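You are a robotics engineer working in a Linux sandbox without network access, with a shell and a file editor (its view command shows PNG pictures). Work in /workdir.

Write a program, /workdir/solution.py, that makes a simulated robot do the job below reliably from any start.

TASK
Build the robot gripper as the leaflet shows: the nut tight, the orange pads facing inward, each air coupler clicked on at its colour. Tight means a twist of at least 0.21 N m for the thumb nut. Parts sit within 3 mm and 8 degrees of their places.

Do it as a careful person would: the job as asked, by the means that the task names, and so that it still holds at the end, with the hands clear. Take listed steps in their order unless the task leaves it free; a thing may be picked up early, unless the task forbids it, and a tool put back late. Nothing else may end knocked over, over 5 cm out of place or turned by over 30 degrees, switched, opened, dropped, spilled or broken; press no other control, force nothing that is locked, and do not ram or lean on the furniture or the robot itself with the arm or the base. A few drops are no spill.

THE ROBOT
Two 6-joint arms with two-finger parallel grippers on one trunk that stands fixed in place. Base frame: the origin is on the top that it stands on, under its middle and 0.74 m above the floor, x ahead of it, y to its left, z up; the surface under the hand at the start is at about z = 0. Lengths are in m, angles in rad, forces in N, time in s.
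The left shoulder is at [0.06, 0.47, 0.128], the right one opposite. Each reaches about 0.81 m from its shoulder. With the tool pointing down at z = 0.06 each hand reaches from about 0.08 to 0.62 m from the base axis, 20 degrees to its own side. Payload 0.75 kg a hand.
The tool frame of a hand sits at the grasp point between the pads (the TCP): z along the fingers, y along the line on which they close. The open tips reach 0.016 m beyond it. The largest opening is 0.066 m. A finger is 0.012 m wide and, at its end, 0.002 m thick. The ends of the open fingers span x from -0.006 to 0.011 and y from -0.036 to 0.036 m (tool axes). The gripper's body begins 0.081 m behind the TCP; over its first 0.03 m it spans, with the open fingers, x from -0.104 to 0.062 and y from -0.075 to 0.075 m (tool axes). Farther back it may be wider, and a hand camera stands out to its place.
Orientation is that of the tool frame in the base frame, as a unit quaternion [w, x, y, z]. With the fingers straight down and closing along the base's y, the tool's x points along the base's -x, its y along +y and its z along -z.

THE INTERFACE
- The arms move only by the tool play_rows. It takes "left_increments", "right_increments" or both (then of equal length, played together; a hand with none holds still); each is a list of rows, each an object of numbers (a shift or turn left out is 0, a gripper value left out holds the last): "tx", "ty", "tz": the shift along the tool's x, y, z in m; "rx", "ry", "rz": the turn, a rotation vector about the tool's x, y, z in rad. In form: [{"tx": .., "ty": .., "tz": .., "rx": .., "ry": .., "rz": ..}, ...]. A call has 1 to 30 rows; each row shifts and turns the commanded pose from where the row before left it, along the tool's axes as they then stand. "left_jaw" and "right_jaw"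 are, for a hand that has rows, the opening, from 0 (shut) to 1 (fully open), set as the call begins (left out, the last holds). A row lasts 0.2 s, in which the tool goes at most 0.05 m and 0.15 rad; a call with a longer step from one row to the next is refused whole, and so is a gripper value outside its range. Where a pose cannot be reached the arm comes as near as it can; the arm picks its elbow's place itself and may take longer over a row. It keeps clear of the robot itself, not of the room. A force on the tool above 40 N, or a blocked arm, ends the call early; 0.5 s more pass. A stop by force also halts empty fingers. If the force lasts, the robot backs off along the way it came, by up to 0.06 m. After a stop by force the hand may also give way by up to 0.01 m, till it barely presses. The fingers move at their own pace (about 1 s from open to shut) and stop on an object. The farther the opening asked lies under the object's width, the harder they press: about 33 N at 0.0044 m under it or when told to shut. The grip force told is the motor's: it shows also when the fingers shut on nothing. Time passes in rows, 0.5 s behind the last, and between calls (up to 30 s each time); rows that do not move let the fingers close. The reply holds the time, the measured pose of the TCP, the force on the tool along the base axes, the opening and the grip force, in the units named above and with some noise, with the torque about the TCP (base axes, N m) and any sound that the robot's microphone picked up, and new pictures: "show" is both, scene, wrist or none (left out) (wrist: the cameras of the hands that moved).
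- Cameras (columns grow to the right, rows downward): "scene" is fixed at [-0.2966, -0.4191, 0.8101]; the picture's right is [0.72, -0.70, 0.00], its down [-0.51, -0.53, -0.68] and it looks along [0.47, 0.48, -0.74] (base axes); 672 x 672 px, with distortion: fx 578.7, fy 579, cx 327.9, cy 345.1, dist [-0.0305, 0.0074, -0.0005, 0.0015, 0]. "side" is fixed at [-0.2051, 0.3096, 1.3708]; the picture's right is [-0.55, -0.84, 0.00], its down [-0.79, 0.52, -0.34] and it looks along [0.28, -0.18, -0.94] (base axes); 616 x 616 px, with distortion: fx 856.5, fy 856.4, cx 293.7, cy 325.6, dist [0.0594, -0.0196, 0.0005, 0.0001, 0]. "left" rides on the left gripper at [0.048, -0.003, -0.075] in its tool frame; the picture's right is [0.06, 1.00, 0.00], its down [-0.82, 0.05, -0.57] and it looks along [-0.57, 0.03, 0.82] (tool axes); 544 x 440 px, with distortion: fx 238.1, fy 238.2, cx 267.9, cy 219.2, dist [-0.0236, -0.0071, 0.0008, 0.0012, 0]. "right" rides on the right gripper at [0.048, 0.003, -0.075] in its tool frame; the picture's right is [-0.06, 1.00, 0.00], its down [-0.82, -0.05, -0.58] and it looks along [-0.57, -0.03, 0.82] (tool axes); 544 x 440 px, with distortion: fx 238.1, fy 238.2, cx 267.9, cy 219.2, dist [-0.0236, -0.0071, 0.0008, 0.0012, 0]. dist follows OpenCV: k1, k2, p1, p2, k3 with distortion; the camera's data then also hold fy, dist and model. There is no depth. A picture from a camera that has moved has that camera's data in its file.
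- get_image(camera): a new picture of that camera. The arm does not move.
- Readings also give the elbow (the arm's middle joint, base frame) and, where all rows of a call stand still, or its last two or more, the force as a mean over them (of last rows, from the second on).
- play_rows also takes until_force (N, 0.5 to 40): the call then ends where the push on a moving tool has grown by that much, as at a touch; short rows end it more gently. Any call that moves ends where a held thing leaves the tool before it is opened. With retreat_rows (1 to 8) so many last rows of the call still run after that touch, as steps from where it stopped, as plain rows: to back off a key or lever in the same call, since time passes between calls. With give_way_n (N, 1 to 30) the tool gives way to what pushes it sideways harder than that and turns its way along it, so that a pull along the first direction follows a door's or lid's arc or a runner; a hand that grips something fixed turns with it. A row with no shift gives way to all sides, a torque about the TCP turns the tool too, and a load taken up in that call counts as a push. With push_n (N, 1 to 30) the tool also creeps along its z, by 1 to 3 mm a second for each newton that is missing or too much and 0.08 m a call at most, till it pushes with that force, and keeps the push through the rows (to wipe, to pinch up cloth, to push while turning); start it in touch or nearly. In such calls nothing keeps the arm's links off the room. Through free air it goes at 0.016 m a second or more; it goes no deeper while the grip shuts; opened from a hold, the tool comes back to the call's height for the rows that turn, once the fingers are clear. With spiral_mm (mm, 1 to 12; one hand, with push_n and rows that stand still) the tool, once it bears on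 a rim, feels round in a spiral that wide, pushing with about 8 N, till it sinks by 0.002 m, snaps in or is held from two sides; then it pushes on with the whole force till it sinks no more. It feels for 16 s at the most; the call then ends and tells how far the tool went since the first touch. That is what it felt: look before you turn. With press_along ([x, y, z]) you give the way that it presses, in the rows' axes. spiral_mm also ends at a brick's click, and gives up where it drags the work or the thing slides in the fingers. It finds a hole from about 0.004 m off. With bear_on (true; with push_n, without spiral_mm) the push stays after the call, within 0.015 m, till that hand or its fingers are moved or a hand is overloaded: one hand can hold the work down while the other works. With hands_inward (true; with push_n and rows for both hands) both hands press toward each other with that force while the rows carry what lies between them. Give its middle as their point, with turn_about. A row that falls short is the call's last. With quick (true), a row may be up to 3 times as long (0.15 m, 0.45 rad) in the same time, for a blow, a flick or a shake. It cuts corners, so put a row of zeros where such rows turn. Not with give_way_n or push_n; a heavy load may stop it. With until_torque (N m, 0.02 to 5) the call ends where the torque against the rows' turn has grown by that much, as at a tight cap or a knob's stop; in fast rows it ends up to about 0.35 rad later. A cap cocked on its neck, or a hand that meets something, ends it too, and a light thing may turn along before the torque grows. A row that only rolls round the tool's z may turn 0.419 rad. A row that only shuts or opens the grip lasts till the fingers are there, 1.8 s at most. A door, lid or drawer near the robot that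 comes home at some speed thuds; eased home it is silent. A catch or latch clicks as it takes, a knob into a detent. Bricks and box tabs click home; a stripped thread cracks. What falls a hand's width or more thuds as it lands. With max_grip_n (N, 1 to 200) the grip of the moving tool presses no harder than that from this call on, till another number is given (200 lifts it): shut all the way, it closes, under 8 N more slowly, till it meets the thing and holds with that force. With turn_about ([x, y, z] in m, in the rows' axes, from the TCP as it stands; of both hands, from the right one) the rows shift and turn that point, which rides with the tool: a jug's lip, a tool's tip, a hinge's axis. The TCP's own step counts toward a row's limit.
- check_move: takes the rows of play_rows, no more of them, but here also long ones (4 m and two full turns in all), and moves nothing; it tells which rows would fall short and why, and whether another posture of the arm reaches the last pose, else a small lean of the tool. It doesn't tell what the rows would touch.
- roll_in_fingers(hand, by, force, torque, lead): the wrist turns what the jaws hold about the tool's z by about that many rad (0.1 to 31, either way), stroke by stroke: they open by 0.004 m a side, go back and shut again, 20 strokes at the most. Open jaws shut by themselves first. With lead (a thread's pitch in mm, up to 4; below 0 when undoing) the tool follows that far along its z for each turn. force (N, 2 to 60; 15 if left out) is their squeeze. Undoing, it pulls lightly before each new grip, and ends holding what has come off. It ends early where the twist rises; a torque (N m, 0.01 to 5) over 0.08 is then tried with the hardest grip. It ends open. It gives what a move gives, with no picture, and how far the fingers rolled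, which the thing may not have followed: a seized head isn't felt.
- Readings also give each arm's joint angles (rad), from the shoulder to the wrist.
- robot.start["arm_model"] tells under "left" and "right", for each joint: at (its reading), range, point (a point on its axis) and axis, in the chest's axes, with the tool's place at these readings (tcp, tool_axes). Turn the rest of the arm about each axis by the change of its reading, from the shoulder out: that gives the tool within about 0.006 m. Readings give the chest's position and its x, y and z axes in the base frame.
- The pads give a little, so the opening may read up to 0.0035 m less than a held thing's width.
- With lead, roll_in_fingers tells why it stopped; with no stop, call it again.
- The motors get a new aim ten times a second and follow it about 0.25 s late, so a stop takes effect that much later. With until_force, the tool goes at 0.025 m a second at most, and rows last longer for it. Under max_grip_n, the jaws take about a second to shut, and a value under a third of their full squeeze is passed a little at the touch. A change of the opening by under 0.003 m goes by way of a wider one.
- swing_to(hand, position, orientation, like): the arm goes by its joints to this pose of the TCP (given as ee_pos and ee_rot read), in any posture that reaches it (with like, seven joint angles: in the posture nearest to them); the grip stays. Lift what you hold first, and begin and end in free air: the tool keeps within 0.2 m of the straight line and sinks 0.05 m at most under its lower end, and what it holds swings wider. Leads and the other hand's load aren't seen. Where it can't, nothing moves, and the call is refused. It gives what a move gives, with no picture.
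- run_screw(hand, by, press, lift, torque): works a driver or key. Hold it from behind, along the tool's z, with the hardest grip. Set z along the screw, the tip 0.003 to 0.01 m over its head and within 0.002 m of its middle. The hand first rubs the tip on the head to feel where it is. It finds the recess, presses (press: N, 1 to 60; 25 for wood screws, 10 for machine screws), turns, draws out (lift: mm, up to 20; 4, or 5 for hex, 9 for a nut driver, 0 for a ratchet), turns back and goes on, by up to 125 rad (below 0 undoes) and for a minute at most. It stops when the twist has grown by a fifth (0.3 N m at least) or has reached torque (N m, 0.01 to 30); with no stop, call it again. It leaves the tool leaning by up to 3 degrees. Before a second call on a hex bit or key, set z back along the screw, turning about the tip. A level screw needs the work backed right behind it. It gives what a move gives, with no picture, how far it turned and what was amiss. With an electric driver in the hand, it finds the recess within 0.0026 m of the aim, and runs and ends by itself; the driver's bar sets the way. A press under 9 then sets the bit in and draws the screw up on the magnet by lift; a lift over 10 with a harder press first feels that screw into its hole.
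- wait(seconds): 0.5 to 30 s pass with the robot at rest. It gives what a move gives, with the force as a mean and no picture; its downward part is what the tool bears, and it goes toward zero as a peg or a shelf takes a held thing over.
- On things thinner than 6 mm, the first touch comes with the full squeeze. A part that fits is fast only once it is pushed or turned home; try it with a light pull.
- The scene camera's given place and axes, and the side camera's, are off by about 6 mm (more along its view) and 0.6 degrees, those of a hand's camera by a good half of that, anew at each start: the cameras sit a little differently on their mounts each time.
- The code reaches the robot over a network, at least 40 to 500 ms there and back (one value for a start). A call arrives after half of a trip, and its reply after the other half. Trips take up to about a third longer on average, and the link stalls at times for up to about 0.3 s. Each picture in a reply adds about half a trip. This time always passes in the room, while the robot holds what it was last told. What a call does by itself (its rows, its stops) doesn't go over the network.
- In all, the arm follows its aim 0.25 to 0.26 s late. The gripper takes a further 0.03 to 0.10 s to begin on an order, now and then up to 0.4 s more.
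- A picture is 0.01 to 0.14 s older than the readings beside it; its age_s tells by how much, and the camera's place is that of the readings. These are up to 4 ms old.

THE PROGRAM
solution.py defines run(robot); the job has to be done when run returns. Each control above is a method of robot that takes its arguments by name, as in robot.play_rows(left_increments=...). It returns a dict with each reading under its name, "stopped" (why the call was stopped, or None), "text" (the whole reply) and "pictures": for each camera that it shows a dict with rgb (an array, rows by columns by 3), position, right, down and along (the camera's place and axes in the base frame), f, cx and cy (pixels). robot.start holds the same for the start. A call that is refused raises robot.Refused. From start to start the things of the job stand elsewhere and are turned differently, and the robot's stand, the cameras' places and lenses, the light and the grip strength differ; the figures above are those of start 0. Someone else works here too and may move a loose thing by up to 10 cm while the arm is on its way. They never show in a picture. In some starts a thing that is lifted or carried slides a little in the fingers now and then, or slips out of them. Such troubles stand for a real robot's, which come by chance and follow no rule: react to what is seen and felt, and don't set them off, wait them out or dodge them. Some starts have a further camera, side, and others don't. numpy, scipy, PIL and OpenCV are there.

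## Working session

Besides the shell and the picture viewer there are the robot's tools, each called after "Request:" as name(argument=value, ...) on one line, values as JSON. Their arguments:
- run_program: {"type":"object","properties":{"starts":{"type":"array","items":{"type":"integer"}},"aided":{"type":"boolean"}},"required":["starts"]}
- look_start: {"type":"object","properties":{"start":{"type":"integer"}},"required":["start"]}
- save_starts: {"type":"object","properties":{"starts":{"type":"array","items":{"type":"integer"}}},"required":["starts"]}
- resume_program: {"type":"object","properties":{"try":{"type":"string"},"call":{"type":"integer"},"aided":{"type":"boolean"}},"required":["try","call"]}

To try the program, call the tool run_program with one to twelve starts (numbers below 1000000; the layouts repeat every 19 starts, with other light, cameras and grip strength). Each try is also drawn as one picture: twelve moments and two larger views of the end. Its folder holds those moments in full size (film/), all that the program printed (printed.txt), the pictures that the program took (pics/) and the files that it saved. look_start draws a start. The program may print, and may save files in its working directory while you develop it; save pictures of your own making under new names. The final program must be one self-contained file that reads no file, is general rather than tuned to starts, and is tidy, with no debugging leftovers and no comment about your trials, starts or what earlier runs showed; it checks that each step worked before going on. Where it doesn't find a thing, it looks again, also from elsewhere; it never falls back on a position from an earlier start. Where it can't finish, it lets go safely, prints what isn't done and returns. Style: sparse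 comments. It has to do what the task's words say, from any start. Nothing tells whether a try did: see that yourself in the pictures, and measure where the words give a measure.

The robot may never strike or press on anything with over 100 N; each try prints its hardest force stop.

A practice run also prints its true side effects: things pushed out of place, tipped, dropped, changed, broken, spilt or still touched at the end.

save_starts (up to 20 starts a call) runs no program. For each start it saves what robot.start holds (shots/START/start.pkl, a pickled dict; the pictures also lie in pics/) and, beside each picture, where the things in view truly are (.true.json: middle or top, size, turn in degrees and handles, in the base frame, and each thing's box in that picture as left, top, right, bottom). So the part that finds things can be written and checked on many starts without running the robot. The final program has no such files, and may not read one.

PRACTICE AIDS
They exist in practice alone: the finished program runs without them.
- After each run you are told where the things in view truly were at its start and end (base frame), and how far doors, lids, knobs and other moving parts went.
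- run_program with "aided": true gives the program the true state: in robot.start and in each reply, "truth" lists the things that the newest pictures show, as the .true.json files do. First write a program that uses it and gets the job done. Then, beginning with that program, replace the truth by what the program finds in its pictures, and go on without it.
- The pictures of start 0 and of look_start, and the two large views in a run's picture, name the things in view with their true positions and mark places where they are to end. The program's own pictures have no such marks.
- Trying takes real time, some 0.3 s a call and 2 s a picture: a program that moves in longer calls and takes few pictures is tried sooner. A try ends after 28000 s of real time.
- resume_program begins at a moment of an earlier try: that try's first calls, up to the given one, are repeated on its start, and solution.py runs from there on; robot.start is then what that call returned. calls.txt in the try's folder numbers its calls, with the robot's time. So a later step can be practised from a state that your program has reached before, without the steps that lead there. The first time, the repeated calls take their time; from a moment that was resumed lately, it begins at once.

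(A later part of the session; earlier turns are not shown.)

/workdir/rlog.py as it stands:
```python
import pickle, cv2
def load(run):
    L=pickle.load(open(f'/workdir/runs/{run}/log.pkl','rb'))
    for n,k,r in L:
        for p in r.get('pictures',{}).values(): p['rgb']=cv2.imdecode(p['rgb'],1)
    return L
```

```bash
cd /workdir; cut -c1-170 runs/009_start3/notes.txt | head -120
```

```text
4 sight left 0.69 [11.61 10.89 -3.36] [1.9  0.36 1.75]
4 calibrate 1 1.94 [ 0.08 -0.64 -0.06  1.26  0.39  0.4 ] [-0. -0. -0.  0. -0.  0.]
6 sight left 0.38 [-9.09 -9.49 -4.82] [-2.97  2.13 -2.22]
6 sight left 0.19 [-0.99 -3.61 -4.11] [ 4.69 -0.78 -2.74]
6 sight left 0.70 [  2.1  -11.49  -3.36] [1.17 1.22 0.2 ]
6 calibrate 2 1.83 [-0.31 -0.76  0.34  2.68 -0.   -0.39] [0. 0. 0. 0. 0. 0.]
8 sight left 0.72 [ 1.22 -1.01  1.42] [-1.14 -1.13 -0.86]
8 calibrate 3 1.95 [-0.39 -0.92  0.8   2.91 -0.12 -1.63] [ 0.  0.  0.  0. -0. -0.]
10 sight left 0.74 [ 1.04 -0.19 -0.85] [-0.74  0.04 -0.32]
10 calibrate 4 1.41 [-0.46 -0.53  0.28  3.21  0.08 -3.07] [-0.  0. -0. -0.  0.  0.]
12 sight left 0.83 [0.   0.04 0.27] [-0.16 -0.37  0.04]
12 calibrate 5 1.34 [-0.46 -0.49  0.24  3.18  0.1  -3.03] [-0.  0.  0. -0. -0. -0.]
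14 sight left 0.72 [0.37 0.28 0.14] [ 0.23 -0.34 -0.15]
14 calibrate 6 1.79 [-0.42 -0.6   0.3   3.12 -0.07 -1.17] [ 0.  0. -0.  0. -0.  0.]
17 sight right 0.85 [-2.32  2.25 -0.94] [-1.24  0.65  2.69]
17 calibrate 7 1.64 [-1.25 -0.56  0.3   3.14 -0.04 -1.39] [-0.5   0.11 -0.08 -0.38  0.04  0.93]
19 sight right 0.84 [-2.19 -0.46  1.35] [-1.58  1.86  0.49]
19 calibrate 8 2.53 [-0.95 -0.6   0.11  2.87  0.05 -0.  ] [-0.29  0.06  0.09 -0.69  0.13  0.65]
21 sight right 0.81 [-0.39  2.88 -1.86] [ 1.07 -0.17 -0.92]
21 calibrate 9 1.93 [-1.35 -0.7   0.43  3.08 -0.04 -0.64] [-0.07  0.13  0.15 -1.38 -0.16  1.06]
23 sight right 0.83 [ 1.22  0.13 -0.05] [-0.88  1.13  0.  ]
23 calibrate 10 1.31 [-1.35 -0.49  0.23  3.15  0.   -1.86] [ 0.1   0.24  0.02 -1.56 -0.14  2.43]
25 sight right 0.79 [-0.19 -0.61  0.02] [ 0.97 -0.03 -0.18]
25 calibrate 11 2.07 [-1.23 -0.67  0.28  3.02  0.05 -0.33] [ 0.09  0.1   0.15 -1.38 -0.13  1.11]
27 sight right 0.76 [0.06 0.27 0.13] [-1.32 -0.22 -0.08]
27 calibrate 12 1.50 [-1.2  -0.59  0.32  3.11 -0.02 -1.34] [ 0.22  0.16  0.14 -1.52 -0.18  2.22]
27 PART piston ('left', np.float64(3.55663434687134), array([ 0.,  0., -1.])) 32.10
31   seen 0.65 [ 2.96  1.59 -0.57  0.   -0.    0.  ]
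32   above [  0.21   0.33 -13.67]
33   down [-0.92 -2.03  0.99] [ 0.5 -0.1  1.2]
34   down [-0.52  0.3  -1.15] [-1.4 -0.6 -1.7]
35   down [ 0.22  0.06 -0.26] [ 1.1 -0.2  1.3]
36   grip 16.50 [ 0.31  0.03 -0.06] [ 0.2 -1.7  4.4]
37   held 0.56 [ 0.55 -0.16  0.12] [0.33 0.25 0.  ]
39   held 0.58 [-0.2   0.14  0.42] [ 0.57 -0.95  0.01]
39   body 0.83 [-0.14 -0.08  0.43  0.   -0.    0.  ] T(r 1.4 a 222 foot 90 yaw 281 tilt 1) B[174. -47. -87.]
39  hover [ 0.92  0.39 67.21 -0.32 -1.05 -0.13]
40  moved [ 1.02 -0.71 60.13 -0.2  -0.12 -0.02]
40   held 0.56 [-0.07  0.2   0.25] [ 0.97 -0.39  0.02]
40   body 0.80 [ 0.12 -0.17 -0.22 -0.   -0.    0.  ] T(r 1.0 a 177 foot 83 yaw 281 tilt 1) B[174. -47. -87.]
40  hover [ 1.37 -1.04 60.11 -1.18 -0.6  -0.08] [ 1.  -5.9  0.6]
41  moved [ 1.49 -0.02 57.76 -0.06 -0.1  -0.19]
41   held 0.59 [-0.03  0.1   0.22] [0.51 0.05 0.01]
41   body 0.82 [-0.07  0.24 -0.1  -0.   -0.   -0.  ] T(r 1.0 a 177 foot 81 yaw 281 tilt 2) B[174. -47. -87.]
41  hover [ 1.32  0.09 57.65 -0.6  -0.1  -0.1 ] [ 0.  -0.2  0.5]
42  moved [ 0.76  1.62 52.48  0.19 -0.27 -0.14]
42   held 0.57 [ 0.25 -0.04 -0.38] [ 0.09 -0.89 -0.01]
42   body 0.82 [ 0.01 -0.21  0.11  0.   -0.    0.  ] T(r 2.2 a 240 foot 75 yaw 281 tilt 3) B[174. -47. -87.]
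42  hover [ 0.96  1.32 52.76  0.12 -1.2  -0.19] [-0.8  2.3 -0.7]
43  push 47.00 [ 0.41  1.58 52.52  0.13  0.18 -0.01] [ 0.6 -4.6  4.4] 
44  spiral [-0.88 -0.44 -2.41 -0.24  0.87  0.45] [-2.6  8.7  9. ] time_s: 111.6 | left_ee_pos: [0.1761, -0.0479, 0.0534] | left_ee_rot: [-0.009, -0.607, 0.795, -0.009] | 
45  push 30.00 [-0.8  -0.26 18.48  0.08 -0.36  0.6 ] [ 0.1  1.7 -1.6] 
46  push 22.00 [-0.61 -0.38 16.61  0.1  -0.12  0.34] [ 1.1 -3.1  0.1] 
47  push -2.00 [-0.48 -0.25 -2.17  0.18 -0.25  0.21] [-1.8  2.8 16. ] 
48  more [-0.9  -0.41 -3.15  0.08  0.12  0.31] [-1.5  3.7 17.6] -0.025, -0.4571, 0.4221] | left joints allow a turn about the tool's z of: [5.585, -0.349] | chest positio
49  more [-1.86 -0.45 -5.04 -0.06  0.32  0.17] [-1.   4.4 19.4] -0.025, -0.4571, 0.4221] | left joints allow a turn about the tool's z of: [5.585, -0.349] | chest positio
50  more [-1.9  -0.49 -5.14 -0.11  0.4   0.18] [-1.5  7.1 24.3] -0.025, -0.4571, 0.4221] | left joints allow a turn about the tool's z of: [5.585, -0.349] | chest positio
51   held 0.20 [-0.86 -0.07 -0.16] [ 0.34 -0.92  0.  ]
51   body 0.76 [-0.22 -0.01  0.23 -0.   -0.   -0.  ] T(r 1.0 a 357 foot 22 yaw 273 tilt 0) B[174. -47. -87.]
51  in [-0.9  -0.82 -5.26 -0.45 -0.6   0.2 ]
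53  open [-2.25 -0.07 -4.95 -0.27 -0.89  0.02] 19.10
55  done T(r 1.0 a 357 foot 22 yaw 272 tilt 0) B[175. -48. -87.]
55 PART bronze ring ('left', np.float64(2.4000814018544157), array([ 0.,  0., -1.])) 131.10
59   seen 0.65 [2.21 2.19 0.65 0.   0.   0.  ]
60   above [ -0.85  -0.79 -13.64]
61   down [ 0.96 -0.38  1.32] [ 0.  -0.2  0. ]
62   down [1.17 0.33 1.19] [-0.1  2.4 -1.2]
63   down [-0.41  1.23 -0.58] [-0.3  0.1 -1.9]
64   grip 34.30 [-1.25  1.54 -1.67] [ 1.1 -1.3 -0.6]
65   held 0.63 [0.76 0.55 0.86] [-0.16  2.85  0.02]
68   held 0.41 [ 0.66 -0.07 -0.11] [ 0.11 -1.05 -0.02]
68   body 0.71 [ 2.05  1.7  -0.18 -0.    0.   -0.01] T(r 3.6 a 211 foot 59 yaw 355 tilt 15) B[175. -49. -87.]
68  hover [-3.16  0.52 28.41  0.08 -1.05  0.39]
69  moved [-0.95 -0.46 22.62 -0.12 -0.12 -0.31]
69   held 0.34 [-0.01 -0.02  0.06] [ 0.34 -0.01 -0.01]
69   body 0.72 [ 0.29 -0.5  -0.07  0.    0.   -0.  ] T(r 1.4 a 222 foot 54 yaw 354 tilt 14) B[175. -49. -87.]
69  hover [-0.85  0.03 22.63 -0.53 -0.19 -0.26] [-0.4  5.2 -1. ]
70  moved [ 1.32 -0.18 17.94  0.1   0.28 -0.18]
70   held 0.35 [0.16 0.01 0.  ] [ 0.12 -0.75 -0.  ]
70   body 0.73 [ 0.15  0.18  0.28  0.   -0.    0.  ] T(r 1.0 a 357 foot 49 yaw 354 tilt 14) B[175. -49. -87.]
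70  hover [ 1.1  -0.24 17.63 -0.02 -0.43 -0.29] [ 0.4  5.1 -1.8]
71  moved [-0.04 -1.86 17.15 -0.5  -0.13  0.33]
71   held 0.32 [-0.2   0.03  0.27] [ 0.24 -0.71  0.  ]
71   body 0.71 [-0.38 -0.15 -0.07 -0.    0.    0.  ] T(r 2.2 a 294 foot 49 yaw 355 tilt 14) B[175. -49. -87.]
71  hover [ 0.7  -2.01 16.92 -0.76 -0.88  0.27] [ 0.4 -0.2 -0.1]
72  push 8.00 [ 0.88 -0.66 12.15 -0.4  -0.45  0.13] [-1.5  0.8  3.4] 
73  spiral [ 1.53 -0.66  6.12 -0.8  -1.03 -0.41] [-1.  -1.4  5.2] time_s: 175.3 | left_ee_pos: [0.1786, -0.0562, 0.0654] | left_ee_rot: [0.032, 0.392, 0.919, 0.01] | left
74  push 5.00 [ 1.27 -0.14  6.05 -0.39 -0.48  0.29] [-0.6  0.1  6.7] 
75   held 0.34 [-0.08  0.02  0.54] [-0.57 -2.84 -0.01]
75   body 0.71 [ 0.68  0.36  0.09 -0.   -0.   -0.02] T(r 0.0 a 256 foot 40 yaw 356 tilt 10) B[175. -49. -88.]
75  in [ 1.24  0.19  5.36  0.23 -3.28  1.16]
77  open [ 1.14  3.12  5.71  0.87 -3.    1.3 ] 40.30
79  done T(r 1.0 a 358 foot 36 yaw 356 tilt 0) B[175. -49. -88.]
79 PART jaw slide ('left', np.float64(1.0905099189988017), array([ 0.,  0., -1.])) 183.30
82   seen 0.60 [ 0.45 -1.19  0.03  0.   -0.    0.06]
83   above [ -1.01   0.35 -16.26]
84   down [ 0.63 -1.17 -0.81] [ 0.7 -0.1  2.1]
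85   down [ 0.62 -0.83 -0.01] [-0.3  0.2  1.7]
86   down [0.23 1.03 1.78] [-0.3 -0.7  0.4]
87   grip 11.20 [0.36 1.08 1.58] [-0.7 -1.1  3. ]
88   held 0.54 [-1.16  0.6   1.22] [-0.44  1.83  1.18]
91   held 0.79 [-0.08  0.09  0.99] [ 0.38  0.38 -0.15]
91   body 0.72 [-0.54 -1.18  0.2   0.    0.    0.  ] T(r 34.7 a 301 foot 64 yaw 300 tilt 2) B[175. -49. -88.]
91  hover [-1.22  0.9  24.6  -0.48  0.55  0.07]
92  moved [-0.44 -0.5  21.48 -0.11  0.01 -0.14]
92   held 0.76 [ 0.02  0.   -0.11] [ 0.24  0.36 -0.26]
92   body 0.73 [-0.08  0.01  0.05  0.   -0.   -0.  ] T(r 35.0 a 299 foot 60 yaw 300 tilt 2) B[175. -49. -88.]
92  hover [-0.56 -0.53 21.63 -0.45  0.28  0.13] [ 1.7 -6.5 -1. ]
93  moved [-0.17  0.16 17.52 -0.14  0.14  0.05]
93   held 0.70 [-0.07 -0.01  0.09] [-0.14 -0.02 -0.08]
93   body 0.74 [-0.3  -0.18 -0.18  0.    0.    0.  ] T(r 35.5 a 300 foot 57 yaw 300 tilt 3) B[175. -49. -88.]
93  hover [-0.11  0.51 17.65  0.    0.06  0.08] [ 0.8 -6.6 -0.6]
94  moved [-0.26  0.29 14.64  0.02  0.06 -0.  ]
94   held 0.76 [-0.05 -0.01  0.25] [-0.12  0.69 -0.11]
94   body 0.73 [ 0.27  0.1  -0.05  0.   -0.   -0.  ] T(r 35.5 a 300 foot 54 yaw 300 tilt 3) B[175. -49. -88.]
94  hover [-0.49  0.09 14.52  0.09  0.74  0.23] [ 0.4 -5.8 -0.9]
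95  push 7.00 [ 0.28 -0.28  8.46  0.11 -0.16 -0.27] [ 1.4 -5.7  0.1] 
96  push -2.00 [ 0.47  0.74 -1.23  0.14 -0.2  -0.15] [ 0.5 -1.5  9.7] 
97   held 0.49 [ 0.03 -0.05 -0.12] [ 0.14  0.23 -0.57]
97   body 0.76 [ 0.1  -0.02  0.06 -0.    0.   -0.  ] T(r 36.1 a 302 foot 38 yaw 300 tilt 3) B[175. -49. -88.]
```

View /workdir/runs/009_start3/film.png

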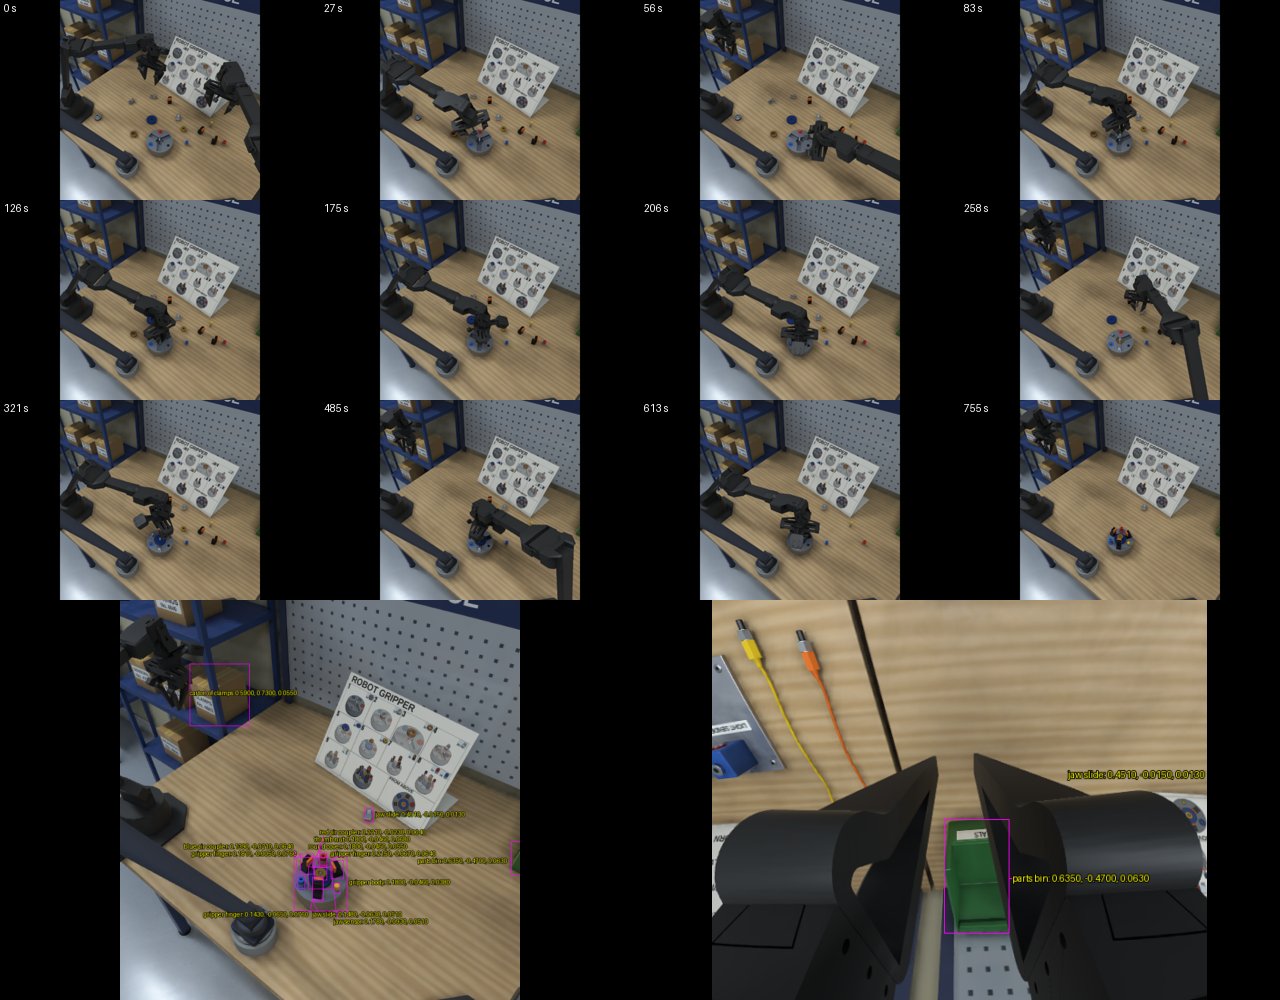

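```bash
cd /workdir && tail -n +121 runs/009_start3/notes.txt | grep -v -E "  body|  held|moved|above|  down" | sed -E 's/time_s: ([0-9.]+) \|.*chest axes[^|]*\|?/t=\1 /; s/\] -?[0-9., -]*\] \| (left|right) joints.*/]/' | cut -c1-200 | awk '!/ hover/ || (++n%4==0)' | head -130; grep -E "roll|spiral" runs/009_start3/notes.txt | tail -n +3 | head -3 | cut -c1-1200
```

```text
97  in [ 0.28  0.51 -1.14  0.01  0.03  0.42]
99  open [-0.52  1.24 -0.74 -0.09  0.27  0.52] 16.20
101  done T(r 36.9 a 301 foot 38 yaw 300 tilt 0) B[175. -49. -88.]
101 PART jaw slide ('left', np.float64(1.4960976405808384), array([ 0.,  0., -1.])) 216.30
105   seen 0.51 [ 0.68 -0.8   0.86  0.    0.    0.03]
110   grip 11.20 [-0.97 -1.06 -1.95] [ 1.8 -1.8  0.4]
117  hover [-0.64 -0.31 13.54  0.03  0.82  0.19] [-0.1 -1.3  0. ]
118  push 7.00 [-0.11  0.39  6.69 -0.22  0.06 -0.15] [-0.2  1.9 -1.3] 
119  push -2.00 [ 0.36  0.48 -0.98 -0.09  0.09 -0.22] [-0.2  0.6  8.2] 
120  in [-0.06 -0.1  -0.97 -0.83  0.11 -0.19]
122  open [-0.9  -0.31 -2.73 -0.59  0.07 -0.36] 16.20
124  done T(r 36.9 a 301 foot 38 yaw 300 tilt 0) T(r 36.0 a 180 foot 38 yaw 179 tilt 0) B[175. -49. -88.]
124 PART jaw slide ('right', np.float64(0.6908532898687695), array([ 0.,  0., -1.])) 67.30
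128   seen 0.05 [ 0.59 -0.98  0.04 -0.    0.    0.02]
133   grip 0.00 [ 2.06 -0.87 -1.36] [ 0.3  1.1 -1.1]
140  hover [-0.69  0.32 12.25 -0.04 -0.1  -0.18] [-2.6 -2.3 -1.4]
141  push 7.00 [ 0.56 -0.73  6.08  0.07 -0.05 -0.14] [0.8 1.1 1.1] 
142  push -2.00 [-1.33 -0.45 -2.41 -0.44  0.29  0.13] [0.1 0.2 0.1] 
143  in [-1.28 -1.55 -2.53 -1.2   0.07  0.15]
145  open [-1.29  0.8  -0.46 -1.12 -0.09  0.32] 15.80
147  done T(r 36.9 a 301 foot 38 yaw 300 tilt 0) T(r 36.0 a 180 foot 38 yaw 179 tilt 0) B[175. -49. -88.]
147 PART round cover ('left', np.float64(1.1772733009346064), array([ 0.,  0., -1.])) 255.70
151   seen 0.73 [-0.63  2.45 -0.02  0.   -0.    0.  ]
155   grip 54.10 [ 0.37 -0.04  0.46] [ 0.3 -1.3  4.9]
162  hover [ 0.1  -1.06 26.51 -0.19  0.89  0.07] [-0.6 -0.7 -0.2]
163  push 20.00 [ 1.03  0.14 19.37 -0.14 -0.1  -0.07] [-1.7  3.9 -1.5] 
164  push -2.00 [ 0.27 -0.29  0.06  0.08 -0.41  0.2 ] [-2.4 -2.   9.3] 
165  in [ 0.21 -0.44 -0.42  0.18 -1.01  0.21]
167  open [ 0.29 -0.55 -0.42  0.07 -1.1   0.09] 61.10
169  done T(r 0.0 a 256 foot 50 yaw 201 tilt 0) B[175. -49. -88.]
169 PART thumb nut ('right', np.float64(0.1999999999999986), array([ 0.,  0., -1.])) 290.80
173   seen 0.65 [ 2.11  0.38  0.57 -0.   -0.    0.  ]
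178   grip 26.40 [-0.75  0.05  0.34] [1.8 3.  0.4]
185  hover [-0.35 -0.23 18.82 -0.46 -0.08 -0.  ] [ 0.2 -0.6  3.9]
186  push 10.00 [-0.54 -0.49 18.55 -0.28  0.2   0.08] [ 0.1 -2.6 12.8] 
187  spiral [-1.64 -0.04  9.69  0.72 -0.32 -0.34] [1.2 0.2 1. ] t=357.6  stopped in row 3 (right hand): it sank and bears again, or is held from two sides; the commanded pose is now the measured one
188  roll [  3.09  -2.7    1.21 -10.33  -1.91 116.58] [ 0.1 -2.3 -0.4] 41.60 t=421.7  fingers rolled: 20.001 | strokes: 7
189   truth T(r 0.0 a 180 foot 64 yaw 164 tilt 0) B[175. -51. -89.]
190  roll [ 1.14 -2.49 -2.05 -5.17 -1.1  70.99] [-1.4 -1.4  1.1] 41.60 t=484.5  fingers rolled: 16.581 | strokes: 6
191   truth T(r 0.0 a 180 foot 60 yaw 298 tilt 0) B[175. -51. -89.]
192  roll [  2.76  -9.67   2.7  -11.41  -1.95 130.92] [0.1 0.9 0.5] 66.00 t=522.7  fingers rolled: 2.862 | strokes: 3 | stopped: the twist at the wrist rose to the torque asked for
193   truth T(r 0.0 a 0 foot 60 yaw 204 tilt 0) B[179. -46. -92.]
195  done T(r 0.0 a 0 foot 60 yaw 204 tilt 0) B[179. -46. -92.]
195 PART gripper finger ('right', np.float64(2.1253661948113525e-10), array([ 0.,  0., -1.])) 526.10
198   seen 0.86 [ 0.1  -0.91  0.35  0.   -0.    0.03]
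203   grip 19.50 [1.76 0.89 2.29] [ 2.4  1.2 -0.1]
210  hover [-2.64  2.07 16.58  0.1   0.31  1.51] [-0.6 -4.  -1.7]
211  push 9.00 [-0.79  0.08  7.28  0.04  0.23  0.06] [0.1 0.7 0.4] 
212  push -2.00 [-0.38 -0.11 -1.11  0.05  0.12 -0.09] [-0.7  1.1  0.5] 
213  in [-0.48  0.04 -1.58  0.2   0.03  0.07]
215  open [ 1.1  -1.21 -0.15  0.04 -0.28  0.03] 25.40
217  done T(r 41.0 a 179 foot 50 yaw 181 tilt 0) B[179. -46. -92.]
217 PART gripper finger ('right', np.float64(3.498532306667019e-10), array([ 0.,  0., -1.])) 558.30
221   seen 0.85 [-0.36  1.57  0.49  0.   -0.    0.03]
226   grip 19.50 [-0.31 -0.06  1.16] [ 1.8  2.3 -0.1]
233  hover [-0.13  0.44 17.06 -0.18  0.11  0.13] [-0.3 -1.4  0.4]
234  push 9.00 [-0.47  2.34 10.12  0.54 -0.19  0.2 ] [0.6 1.4 1. ] 
235  push -2.00 [ 0.19 -0.25 -2.01  0.04  0.13  0.08] [-0.2 -0.1 -0.1] 
236  in [-0.09 -0.52 -2.68 -0.17  0.55  0.13]
238  open [ 0.04  1.18 -0.79 -0.05  0.55  0.21] 25.40
240  done T(r 41.0 a 179 foot 50 yaw 181 tilt 0) T(r 42.2 a 61 foot 38 yaw 61 tilt 0) B[179. -46. -92.]
240 PART gripper finger ('left', np.float64(1.1723671036309051), array([ 0.,  0., -1.])) 325.60
244   seen 0.80 [ 2.73 -0.92  0.38 -0.   -0.    0.03]
249   grip 19.50 [ 0.25 -1.31 -4.58] [-2.5  3.7  0.3]
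256  hover [-0.16 -0.5  15.3  -0.25 -0.09  0.09] [ 0.8 -6.6  0.6]
257  push 9.00 [ 0.08  0.53 11.75  0.37 -0.08  0.09] [-0.5 -5.9  2.9] 
258  push -2.00 [ 0.47 -0.3  -0.84 -0.01 -0.02 -0.37] [0.  1.2 5.8] 
259  in [ 0.01 -0.03 -1.2  -0.09  0.4  -0.25]
261  open [ 0.79 -0.47 -0.86 -0.27  0.28 -0.37] 25.40
263  done T(r 41.0 a 179 foot 50 yaw 181 tilt 0) T(r 42.2 a 61 foot 38 yaw 61 tilt 0) T(r 40.7 a 300 foot 50 yaw 300 tilt 0) B[179. -46. -92.]
263 PART red air coupler ('right', np.float64(1.3500000000000845), array([ 0.,  0., -1.])) 596.60
267   seen 0.65 [ 1.37  2.58 -0.35  0.   -0.    0.  ]
271   grip 14.50 [ 1.28 -0.4  -0.64] [-1.4 -1.3 -0.4]
278  hover [-0.15 -0.04 11.49  0.21 -0.52 -0.04] [ 0.4 -0.8  1.2]
279  push 5.70 [ 0.17 -0.14  7.48  0.26 -0.18  0.02] [-1.6 -2.   0.4] 
280  push -2.00 [-0.37 -0.27 -0.31 -0.1   0.29 -0.08] [ 0.9 -0.8  9.1] 
281  more [-0.28 -0.15 -0.41 -0.06  0.23 -0.08] [-0.1 -2.5 14. ]
282  more [-0.21 -0.1  -0.61  0.04  0.1  -0.08] [-0.5 -3.5 16.5] [0.129, -0.292, 0.3669] | right joints allow a turn about the tool's z of: [2.269, -3.665] | chest position: [0.0002, -0.0001, 0.128] |
283  more [ 0.24  0.1  -2.21  0.11 -0.14 -0.03] [-1.2 -6.  18. ] [0.129, -0.292, 0.3669] | right joints allow a turn about the tool's z of: [2.269, -3.665] | chest position: [0.0002, -0.0001, 0.128] |
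284  in [-0.07 -0.12 -0.71 -0.19 -0.11 -0.14]
286  open [ 0.71  1.98 -5.72 -0.65  0.45 -0.04] 21.50
288  done T(r 47.0 a 120 foot 50 yaw 8 tilt 0) B[180. -46. -91.]
288 PART blue air coupler ('right', np.float64(2.1327129111577436), array([ 0.,  0., -1.])) 669.30
292   seen 0.76 [ 2.98  0.35  0.01 -0.    0.    0.  ]
297   grip 14.50 [-0.62 -1.76  0.8 ] [ 0.9  1.6 -0.7]
305  hover [ 1.71 -0.3  14.04 -0.14 -1.38  0.2 ] [0.  0.4 0.9]
306  push 5.70 [-0.3  -0.11  6.03 -0.13 -0.01 -0.17] [ 0.2 -0.2  1. ] 
307  push -2.00 [-0.32  0.07 -0.26 -0.23 -0.01  0.1 ] [-0.2 -0.9  4.8] 
308  more [-0.2   0.07 -0.26 -0.13  0.02  0.28] [ 0.  -0.6  9.8] bow: [0.0901, -0.3021, 0.3822] | right joints allow a turn about the tool's z of: [4.363, -1.745] | chest position: [0.0002, -0.0001, 0
309  more [-0.2   0.05 -0.36 -0.17  0.01  0.4 ] [ 0.1 -3.9 14.8]
310  more [-0.14 -0.04 -0.47 -0.18  0.    0.4 ] [-0.3 -7.3 17.2]
311  in [-0.15 -0.23 -0.42 -0.77 -0.12  0.5 ]
313  open [-0.43 -0.14 -6.68  0.25  0.34  0.56] 21.50
315  done T(r 47.2 a 240 foot 50 yaw 84 tilt 0) B[179. -46. -92.]
315 PART jaw sensor ('right', np.float64(2.1003213584755973), array([ 0.,  0., -1.])) 712.00
319   seen 0.68 [-0.38  3.53 -0.27  0.   -0.   -0.  ]
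322   grip 10.90 [0.14 0.45 2.4 ] [0.2 0.2 2.9]
329  hover [-0.67 -0.73 19.07 -0.94  1.41  0.33] [ 0.5  2.4 -0.9]
330  push 13.00 [-0.83 -0.52 13.34  0.11  0.01  0.13] [0.3 0.2 1.5] 
331  push -2.00 [-0.93 -0.11 -1.45  0.11  0.19  0.24] [-0.8  0.   7.5] 
332  more [-1.42  0.36 -1.64  0.33  0.33  0.25] [-0.9 -2.  13.2]
333  more [-2.31  0.61 -2.94  0.48  0.64  0.25] [-2.7 -3.8 14.6]
334  more [-2.67  0.83 -5.12  0.76  0.82  0.32] [-2.5 -2.9 16.1]
335  in [-1.7   0.32 -5.37  0.82  0.13  0.31]
337  open [-0.6   3.04 -3.36  1.01  0.18  0.03] 17.20
339  done T(r 47.0 a 359 foot 30 yaw 209 tilt 0) B[180. -46. -91.]
187  spiral [-1.64 -0.04  9.69  0.72 -0.32 -0.34] [1.2 0.2 1. ] time_s: 357.6 | left_ee_pos: [0.2687, 0.5074, 0.2683] | left_ee_rot: [-0.008, -0.007, 1.0, 0.026] | left_contact_force: [0.3, -0.3, -1.1] | left_mean force: [1.06, 0.14, 0.45] | left_torque: [0.04, -0.03, 0.01] | left_width: 0.0611 | left_grip_force: 0.0 | left_joint angles: [-0.127, -0.469, 0.0, 1.888, -0.054, 1.733, -0.122] | left_elbow: [-0.022, 0.46, 0.423] | right_ee_pos: [0.174, -0.0496, 0.0931] | right_ee_rot: [0.011, 0.952, 0.302, -0.056] | right_contact_force: [1.2, 0.2, 1.0] | right_mean force: [0.46, -0.94, 8.54] | right_torque: [-0.03, -0.03, -0.03] | right_width: 0.0264 | right_grip_force: 28.2 | right_joint angles: [1.271, 0.38, 0.0, 1.506, 0.08, 1.339, -2.508] | right_elbow: [0.1091, -0.3111, 0.384] | right joints allow a turn about the tool's z of: [5.411, -0.524] | the right tool went since the first touch: [0.0014, 0.0007, -0.0089] | chest position: [0.0002, -0.0001, 0.128] | chest axes: [[1.0, 0.0, 0.0], [0.0, 1.0, 0.0], [0.0, 0.0, 1.0]] | stopped in row 3 (right hand): it sank and bears again, or is held from two sides; the commanded pose is now the measured one
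188  roll [  3.09  -2.7    1.21 -10.33  -1.91 116.58] [ 0.1 -2.3 -0.4] 41.60 time_s: 421.7 | left_ee_pos: [0.2694, 0.5076, 0.2685] | left_ee_rot: [-0.009, -0.007, 1.0, 0.025] | left_contact_force: [-0.6, 0.3, -0.4] | left_mean force: [-0.2, -0.13, -0.15] | left_torque: [-0.02, 0.01, 0.01] | left_width: 0.0611 | left_grip_force: 0.1 | left_joint angles: [-0.127, -0.466, 0.0, 1.885, -0.052, 1.735, -0.124] | left_elbow: [-0.0209, 0.4598, 0.4228] | right_ee_pos: [0.1729, -0.0503, 0.0843] | right_ee_rot: [-0.037, 0.236, 0.97, -0.04] | right_contact_force: [0.1, -2.3, -0.4] | right_mean force: [-0.48, -2.57, -0.32] | right_torque: [-0.02, -0.02, 0.03] | right_width: 0.0416 | right_grip_force: 0.0 | right_joint angles: [1.276, 0.386, 0.0, 1.527, 0.073, 1.312, 1.731] | right_elbow: [0.1091, -0.309, 0.3841] | chest position: [0.0002, -0.0001, 0.128] | chest axes: [[1.0, 0.0, 0.0], [0.0, 1.0, 0.0], [0.0, 0.0, 1.0]] | fingers rolled: 20.001 | strokes: 7
190  roll [ 1.14 -2.49 -2.05 -5.17 -1.1  70.99] [-1.4 -1.4  1.1] 41.60 time_s: 484.5 | left_ee_pos: [0.2694, 0.5076, 0.2685] | left_ee_rot: [-0.009, -0.007, 1.0, 0.025] | left_contact_force: [1.0, 0.3, -0.1] | left_mean force: [0.13, 0.18, 0.02] | left_torque: [0.01, 0.02, 0.01] | left_width: 0.0611 | left_grip_force: 0.0 | left_joint angles: [-0.129, -0.466, 0.0, 1.885, -0.052, 1.735, -0.124] | left_elbow: [-0.0209, 0.4598, 0.4228] | right_ee_pos: [0.1727, -0.0504, 0.0812] | right_ee_rot: [-0.015, 0.596, 0.801, -0.049] | right_contact_force: [-1.4, -1.4, 1.1] | right_mean force: [-0.76, -1.97, 0.04] | right_torque: [-0.01, -0.01, 0.02] | right_width: 0.0416 | right_grip_force: 0.0 | right_joint angles: [1.281, 0.387, 0.0, 1.532, 0.063, 1.302, 2.539] | right_elbow: [0.1079, -0.308, 0.3829] | chest position: [0.0002, -0.0001, 0.128]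 | chest axes: [[1.0, 0.0, 0.0], [0.0, 1.0, 0.0], [0.0, 0.0, 1.0]] | fingers rolled: 16.581 | strokes: 6
```

```bash
cd /workdir && grep -E "PART|seen|grip|done|spiral|Trace|refus|slack" runs/009_start11/notes.txt | sed -E 's/time_s: ([0-9.]+) \|.*chest axes[^|]*\|?/t=\1 /' | cut -c1-170 | head -34; cat > t1.py <<'E'
import rlog,re,collections
for run in ('009_start3','009_start11'):
    L=rlog.load(run); c=collections.Counter()
    for i,(n,k,r) in enumerate(L):
        c.update(r.keys())
        t=r.get('text','')
        x=[l for l in t.split('\n') if not re.match(r'(left|right|time_s|chest|pictures?|truth)',l)]
        if x and i: print(run,i,n,[l[:150] for l in x][:3])
    print([(k,v) for k,v in c.items() if v<len(L)-5])
E
python3 t1.py | head -50
```

```text
27 PART piston ('right', np.float64(3.45), array([ 0.,  0., -1.])) 59.10
30   seen 0.74 [-5.11 -0.52  0.01 -0.   -0.   -0.  ]
33   grip 15.80 [-0.19  0.33  0.76] [-0.3 -0.1  2.7]
52  done T(r 1.0 a 40 foot 22 yaw 22 tilt 0) B[183. -26.  50.]
52 PART bronze ring ('left', np.float64(2.4000806638369925), array([ 0.,  0., -1.])) 31.70
56   seen 0.04 [-2.64  1.58  0.11 -0.   -0.   -0.  ]
59   grip 0.00 [-0.43 -0.57  1.39] [ 0.6 -0.2  1.2]
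68  spiral [ 1.77 -2.6  17.48  0.86 -0.09  0.31] [ 0.8 -2.9  0.4] t=137.3  stopped in row 3 (left hand): it sank and bears again, or is held from two sides; the commanded
74  done  B[161. -15.  51.]
74 PART jaw slide ('left', np.float64(0.5000000000000645), array([ 0.,  0., -1.])) 145.80
77   seen 0.68 [ 1.61  3.86  0.61 -0.   -0.    0.02]
81   grip 11.10 [-0.28 -0.2  -0.18] [-2.3  1.5  0. ]
90  spiral [-0.18 -3.13 13.04 -1.46 -1.05  0.51] [-1.7  3.5  6. ] t=185.6 
96  done  B[161. -15.  51.]
96 PART jaw slide ('right', np.float64(1.3075209432804322), array([ 0.,  0., -1.])) 110.60
100   seen 0.70 [-5.06 -1.72 -0.37  0.   -0.    0.01]
105   grip 11.10 [ 1.06 -0.8   0.93] [0.5 1.1 2. ]
114  spiral [ 4.77 -0.74 13.28 -0.27 -0.19 -1.25] [ 0.5 -6.6  9.8] t=239.3 
120  done T(r 32.3 a 23 foot 50 yaw 58 tilt 0) B[161. -15.  51.]
120 PART jaw slide ('left', np.float64(1.4983731488635768), array([ 0.,  0., -1.])) 199.70
124   seen 0.77 [-0.81 -2.9  -0.2  -0.   -0.    0.01]
129   grip 11.10 [ 0.9  -1.27  1.59] [ 0.3 -1.4  5.7]
138  spiral [ 6.05 -3.1  12.79  0.41 -0.03  0.03] [0.5 7.2 7.2] t=292.1 
144  done T(r 32.3 a 23 foot 50 yaw 58 tilt 0) T(r 47.7 a 209 foot 50 yaw 178 tilt 0) B[161. -15.  51.]
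144 PART round cover ('left', np.float64(1.090000000000006), array([ 0.,  0., -1.])) 302.20
147   seen 0.73 [-2.85 -1.43  0.67 -0.    0.   -0.  ]
151   grip 54.20 [-0.25  0.44  0.34] [-2.4  0.9  0.8]
160  spiral [ 1.81 -1.24 15.28 -0.21 -0.63  0.56] [-2.6 11.5  9. ] t=344.7 
166  done T(r 27.5 a 277 foot 46 yaw 258 tilt 34) B[161. -15.  50.]
166 PART thumb nut ('left', np.float64(0.4891129307849798), array([ 0.,  0., -1.])) 354.70
170   seen 0.60 [-4.02 -1.84  2.1   0.   -0.   -0.  ]
175   grip 26.30 [0.4  0.22 1.08] [0.7 0.2 3.5]
184  roll [  -3.66    7.9     5.9     1.37    0.76 -145.73] [-3.1 -2.6  0.3] 31.50 t=410.1  fingers rolled: 4.887 | strokes: 2 | stopped: the grip shut on nothing
186  roll [  -3.8     8.04    5.9     1.32    0.74 -145.75] [-1.9 -2.2  2.2] 31.00 t=413.4  fingers rolled: 0.0 | strokes: 0 | stopped: the jaws are shut, and hold nothin
009_start3 44 play_rows ['the left tool went since the first touch: [0.0001, -0.0004, -0.0012]']
009_start3 73 play_rows ['the left tool went since the first touch: [-0.0001, 0.0008, -0.0046]']
009_start3 187 play_rows ['the right tool went since the first touch: [0.0014, 0.0007, -0.0089]', 'stopped in row 3 (right hand): it sank and bears again, or is held from two sides; the commanded pose is now the measured one']
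009_start3 188 roll_in_fingers ['fingers rolled: 20.001', 'strokes: 7']
009_start3 190 roll_in_fingers ['fingers rolled: 16.581', 'strokes: 6']
009_start3 192 roll_in_fingers ['fingers rolled: 2.862', 'strokes: 3', 'stopped: the twist at the wrist rose to the torque asked for']
009_start3 280 play_rows ['heard: snap']
009_start3 307 play_rows ['heard: snap']
[('arm_model', 1), ('left_mean force', 97), ('right_mean force', 97), ("left joints allow a turn about the tool's z of", 126), ("right joints allow a turn about the tool's z of", 144), ('the left tool went since the first touch', 2), ('the right tool went since the first touch', 1), ('stopped in row 3 (right hand)', 1), ('fingers rolled', 3), ('strokes', 3), ('heard', 2)]
009_start11 68 play_rows ['the left tool went since the first touch: [-0.0039, 0.0033, -0.0053]', 'stopped in row 3 (left hand): it sank and bears again, or is held from two sides; the commanded pose is now the measured one']
009_start11 90 play_rows ['the left tool went since the first touch: [-0.0017, 0.0018, -0.0009]']
009_start11 114 play_rows ['the right tool went since the first touch: [-0.0004, 0.0034, -0.0001]']
009_start11 138 play_rows ['the left tool went since the first touch: [-0.0071, -0.0009, -0.0001]']
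009_start11 160 play_rows ['the left tool went since the first touch: [0.0001, -0.0008, -0.0105]']
009_start11 184 roll_in_fingers ['fingers rolled: 4.887', 'strokes: 2', 'stopped: the grip shut on nothing']
009_start11 186 roll_in_fingers ['fingers rolled: 0.0', 'strokes: 0', 'stopped: the jaws are shut, and hold nothing']
009_start11 188 roll_in_fingers ['fingers rolled: 1.588', 'strokes: 3', 'stopped: it turns too hard, or the strokes slip, at about 0.06 N m']
009_start11 208 play_rows ['the right tool went since the first touch: [-0.0015, -0.0023, -0.0046]']
009_start11 231 play_rows ['the right tool went since the first touch: [-0.0008, 0.0, -0.0001]']
009_start11 274 play_rows ['the right tool went since the first touch: [-0.0008, -0.0002, -0.0001]']
009_start11 278 play_rows ['stops so far: 1, the hardest at 41 N', 'stopped in row 3 (right hand): the force on the tool passed its limit at 41 N (the readings are from after the stop); the commanded pose is now the me']
009_start11 279 play_rows ['stops so far: 1, the hardest at 41 N']
009_start11 280 play_rows ['stops so far: 1, the hardest at 41 N']
009_start11 281 play_rows ['stops so far: 1, the hardest at 41 N']
009_start11 282 swing_to ['stops so far: 1, the hardest at 41 N']
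009_start11 283 play_rows ['stops so far: 1, the hardest at 41 N']
009_start11 284 play_rows ['stops so far: 1, the hardest at 41 N']
009_start11 285 swing_to ['stops so far: 1, the hardest at 41 N']
009_start11 286 swing_to ['stops so far: 1, the hardest at 41 N']
009_start11 287 play_rows ['stops so far: 1, the hardest at 41 N']
009_start11 288 play_rows ['stops so far: 1, the hardest at 41 N']
009_start11 289 play_rows ['stops so far: 1, the hardest at 41 N']
009_start11 290 play_rows ['stops so far: 1, the hardest at 41 N']
009_start11 291 play_rows ['stops so far: 1, the hardest at 41 N']
009_start11 292 swing_to ['stops so far: 1, the hardest at 41 N']
009_start11 293 swing_to ['stops so far: 1, the hardest at 41 N']
009_start11 294 swing_to ['stops so far: 1, the hardest at 41 N']
009_start11 295 play_rows ['stops so far: 1, the hardest at 41 N']
009_start11 296 play_rows ['stops so far: 1, the hardest at 41 N']
009_start11 297 play_rows ['stops so far: 1, the hardest at 41 N']
009_start11 298 play_rows ['stops so far: 1, the hardest at 41 N']
009_start11 299 play_rows ['stops so far: 1, the hardest at 41 N']
009_start11 300 play_rows ['the right tool went since the first touch: [0.0007, -0.0013, -0.0001]', 'stops so far: 1, the hardest at 41 N']
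009_start11 301 play_rows ['stops so far: 1, the hardest at 41 N']
009_start11 302 play_rows ['stops so far: 1, the hardest at 41 N']
009_start11 303 play_rows ['stops so far: 1, the hardest at 41 N']
009_start11 304 play_rows ['stops so far: 1, the hardest at 41 N']
009_start11 305 play_rows ['stops so far: 1, the hardest at 41 N']
009_start11 306 play_rows ['stops so far: 1, the hardest at 41 N']
009_start11 307 play_rows ['stops so far: 1, the hardest at 41 N']
```

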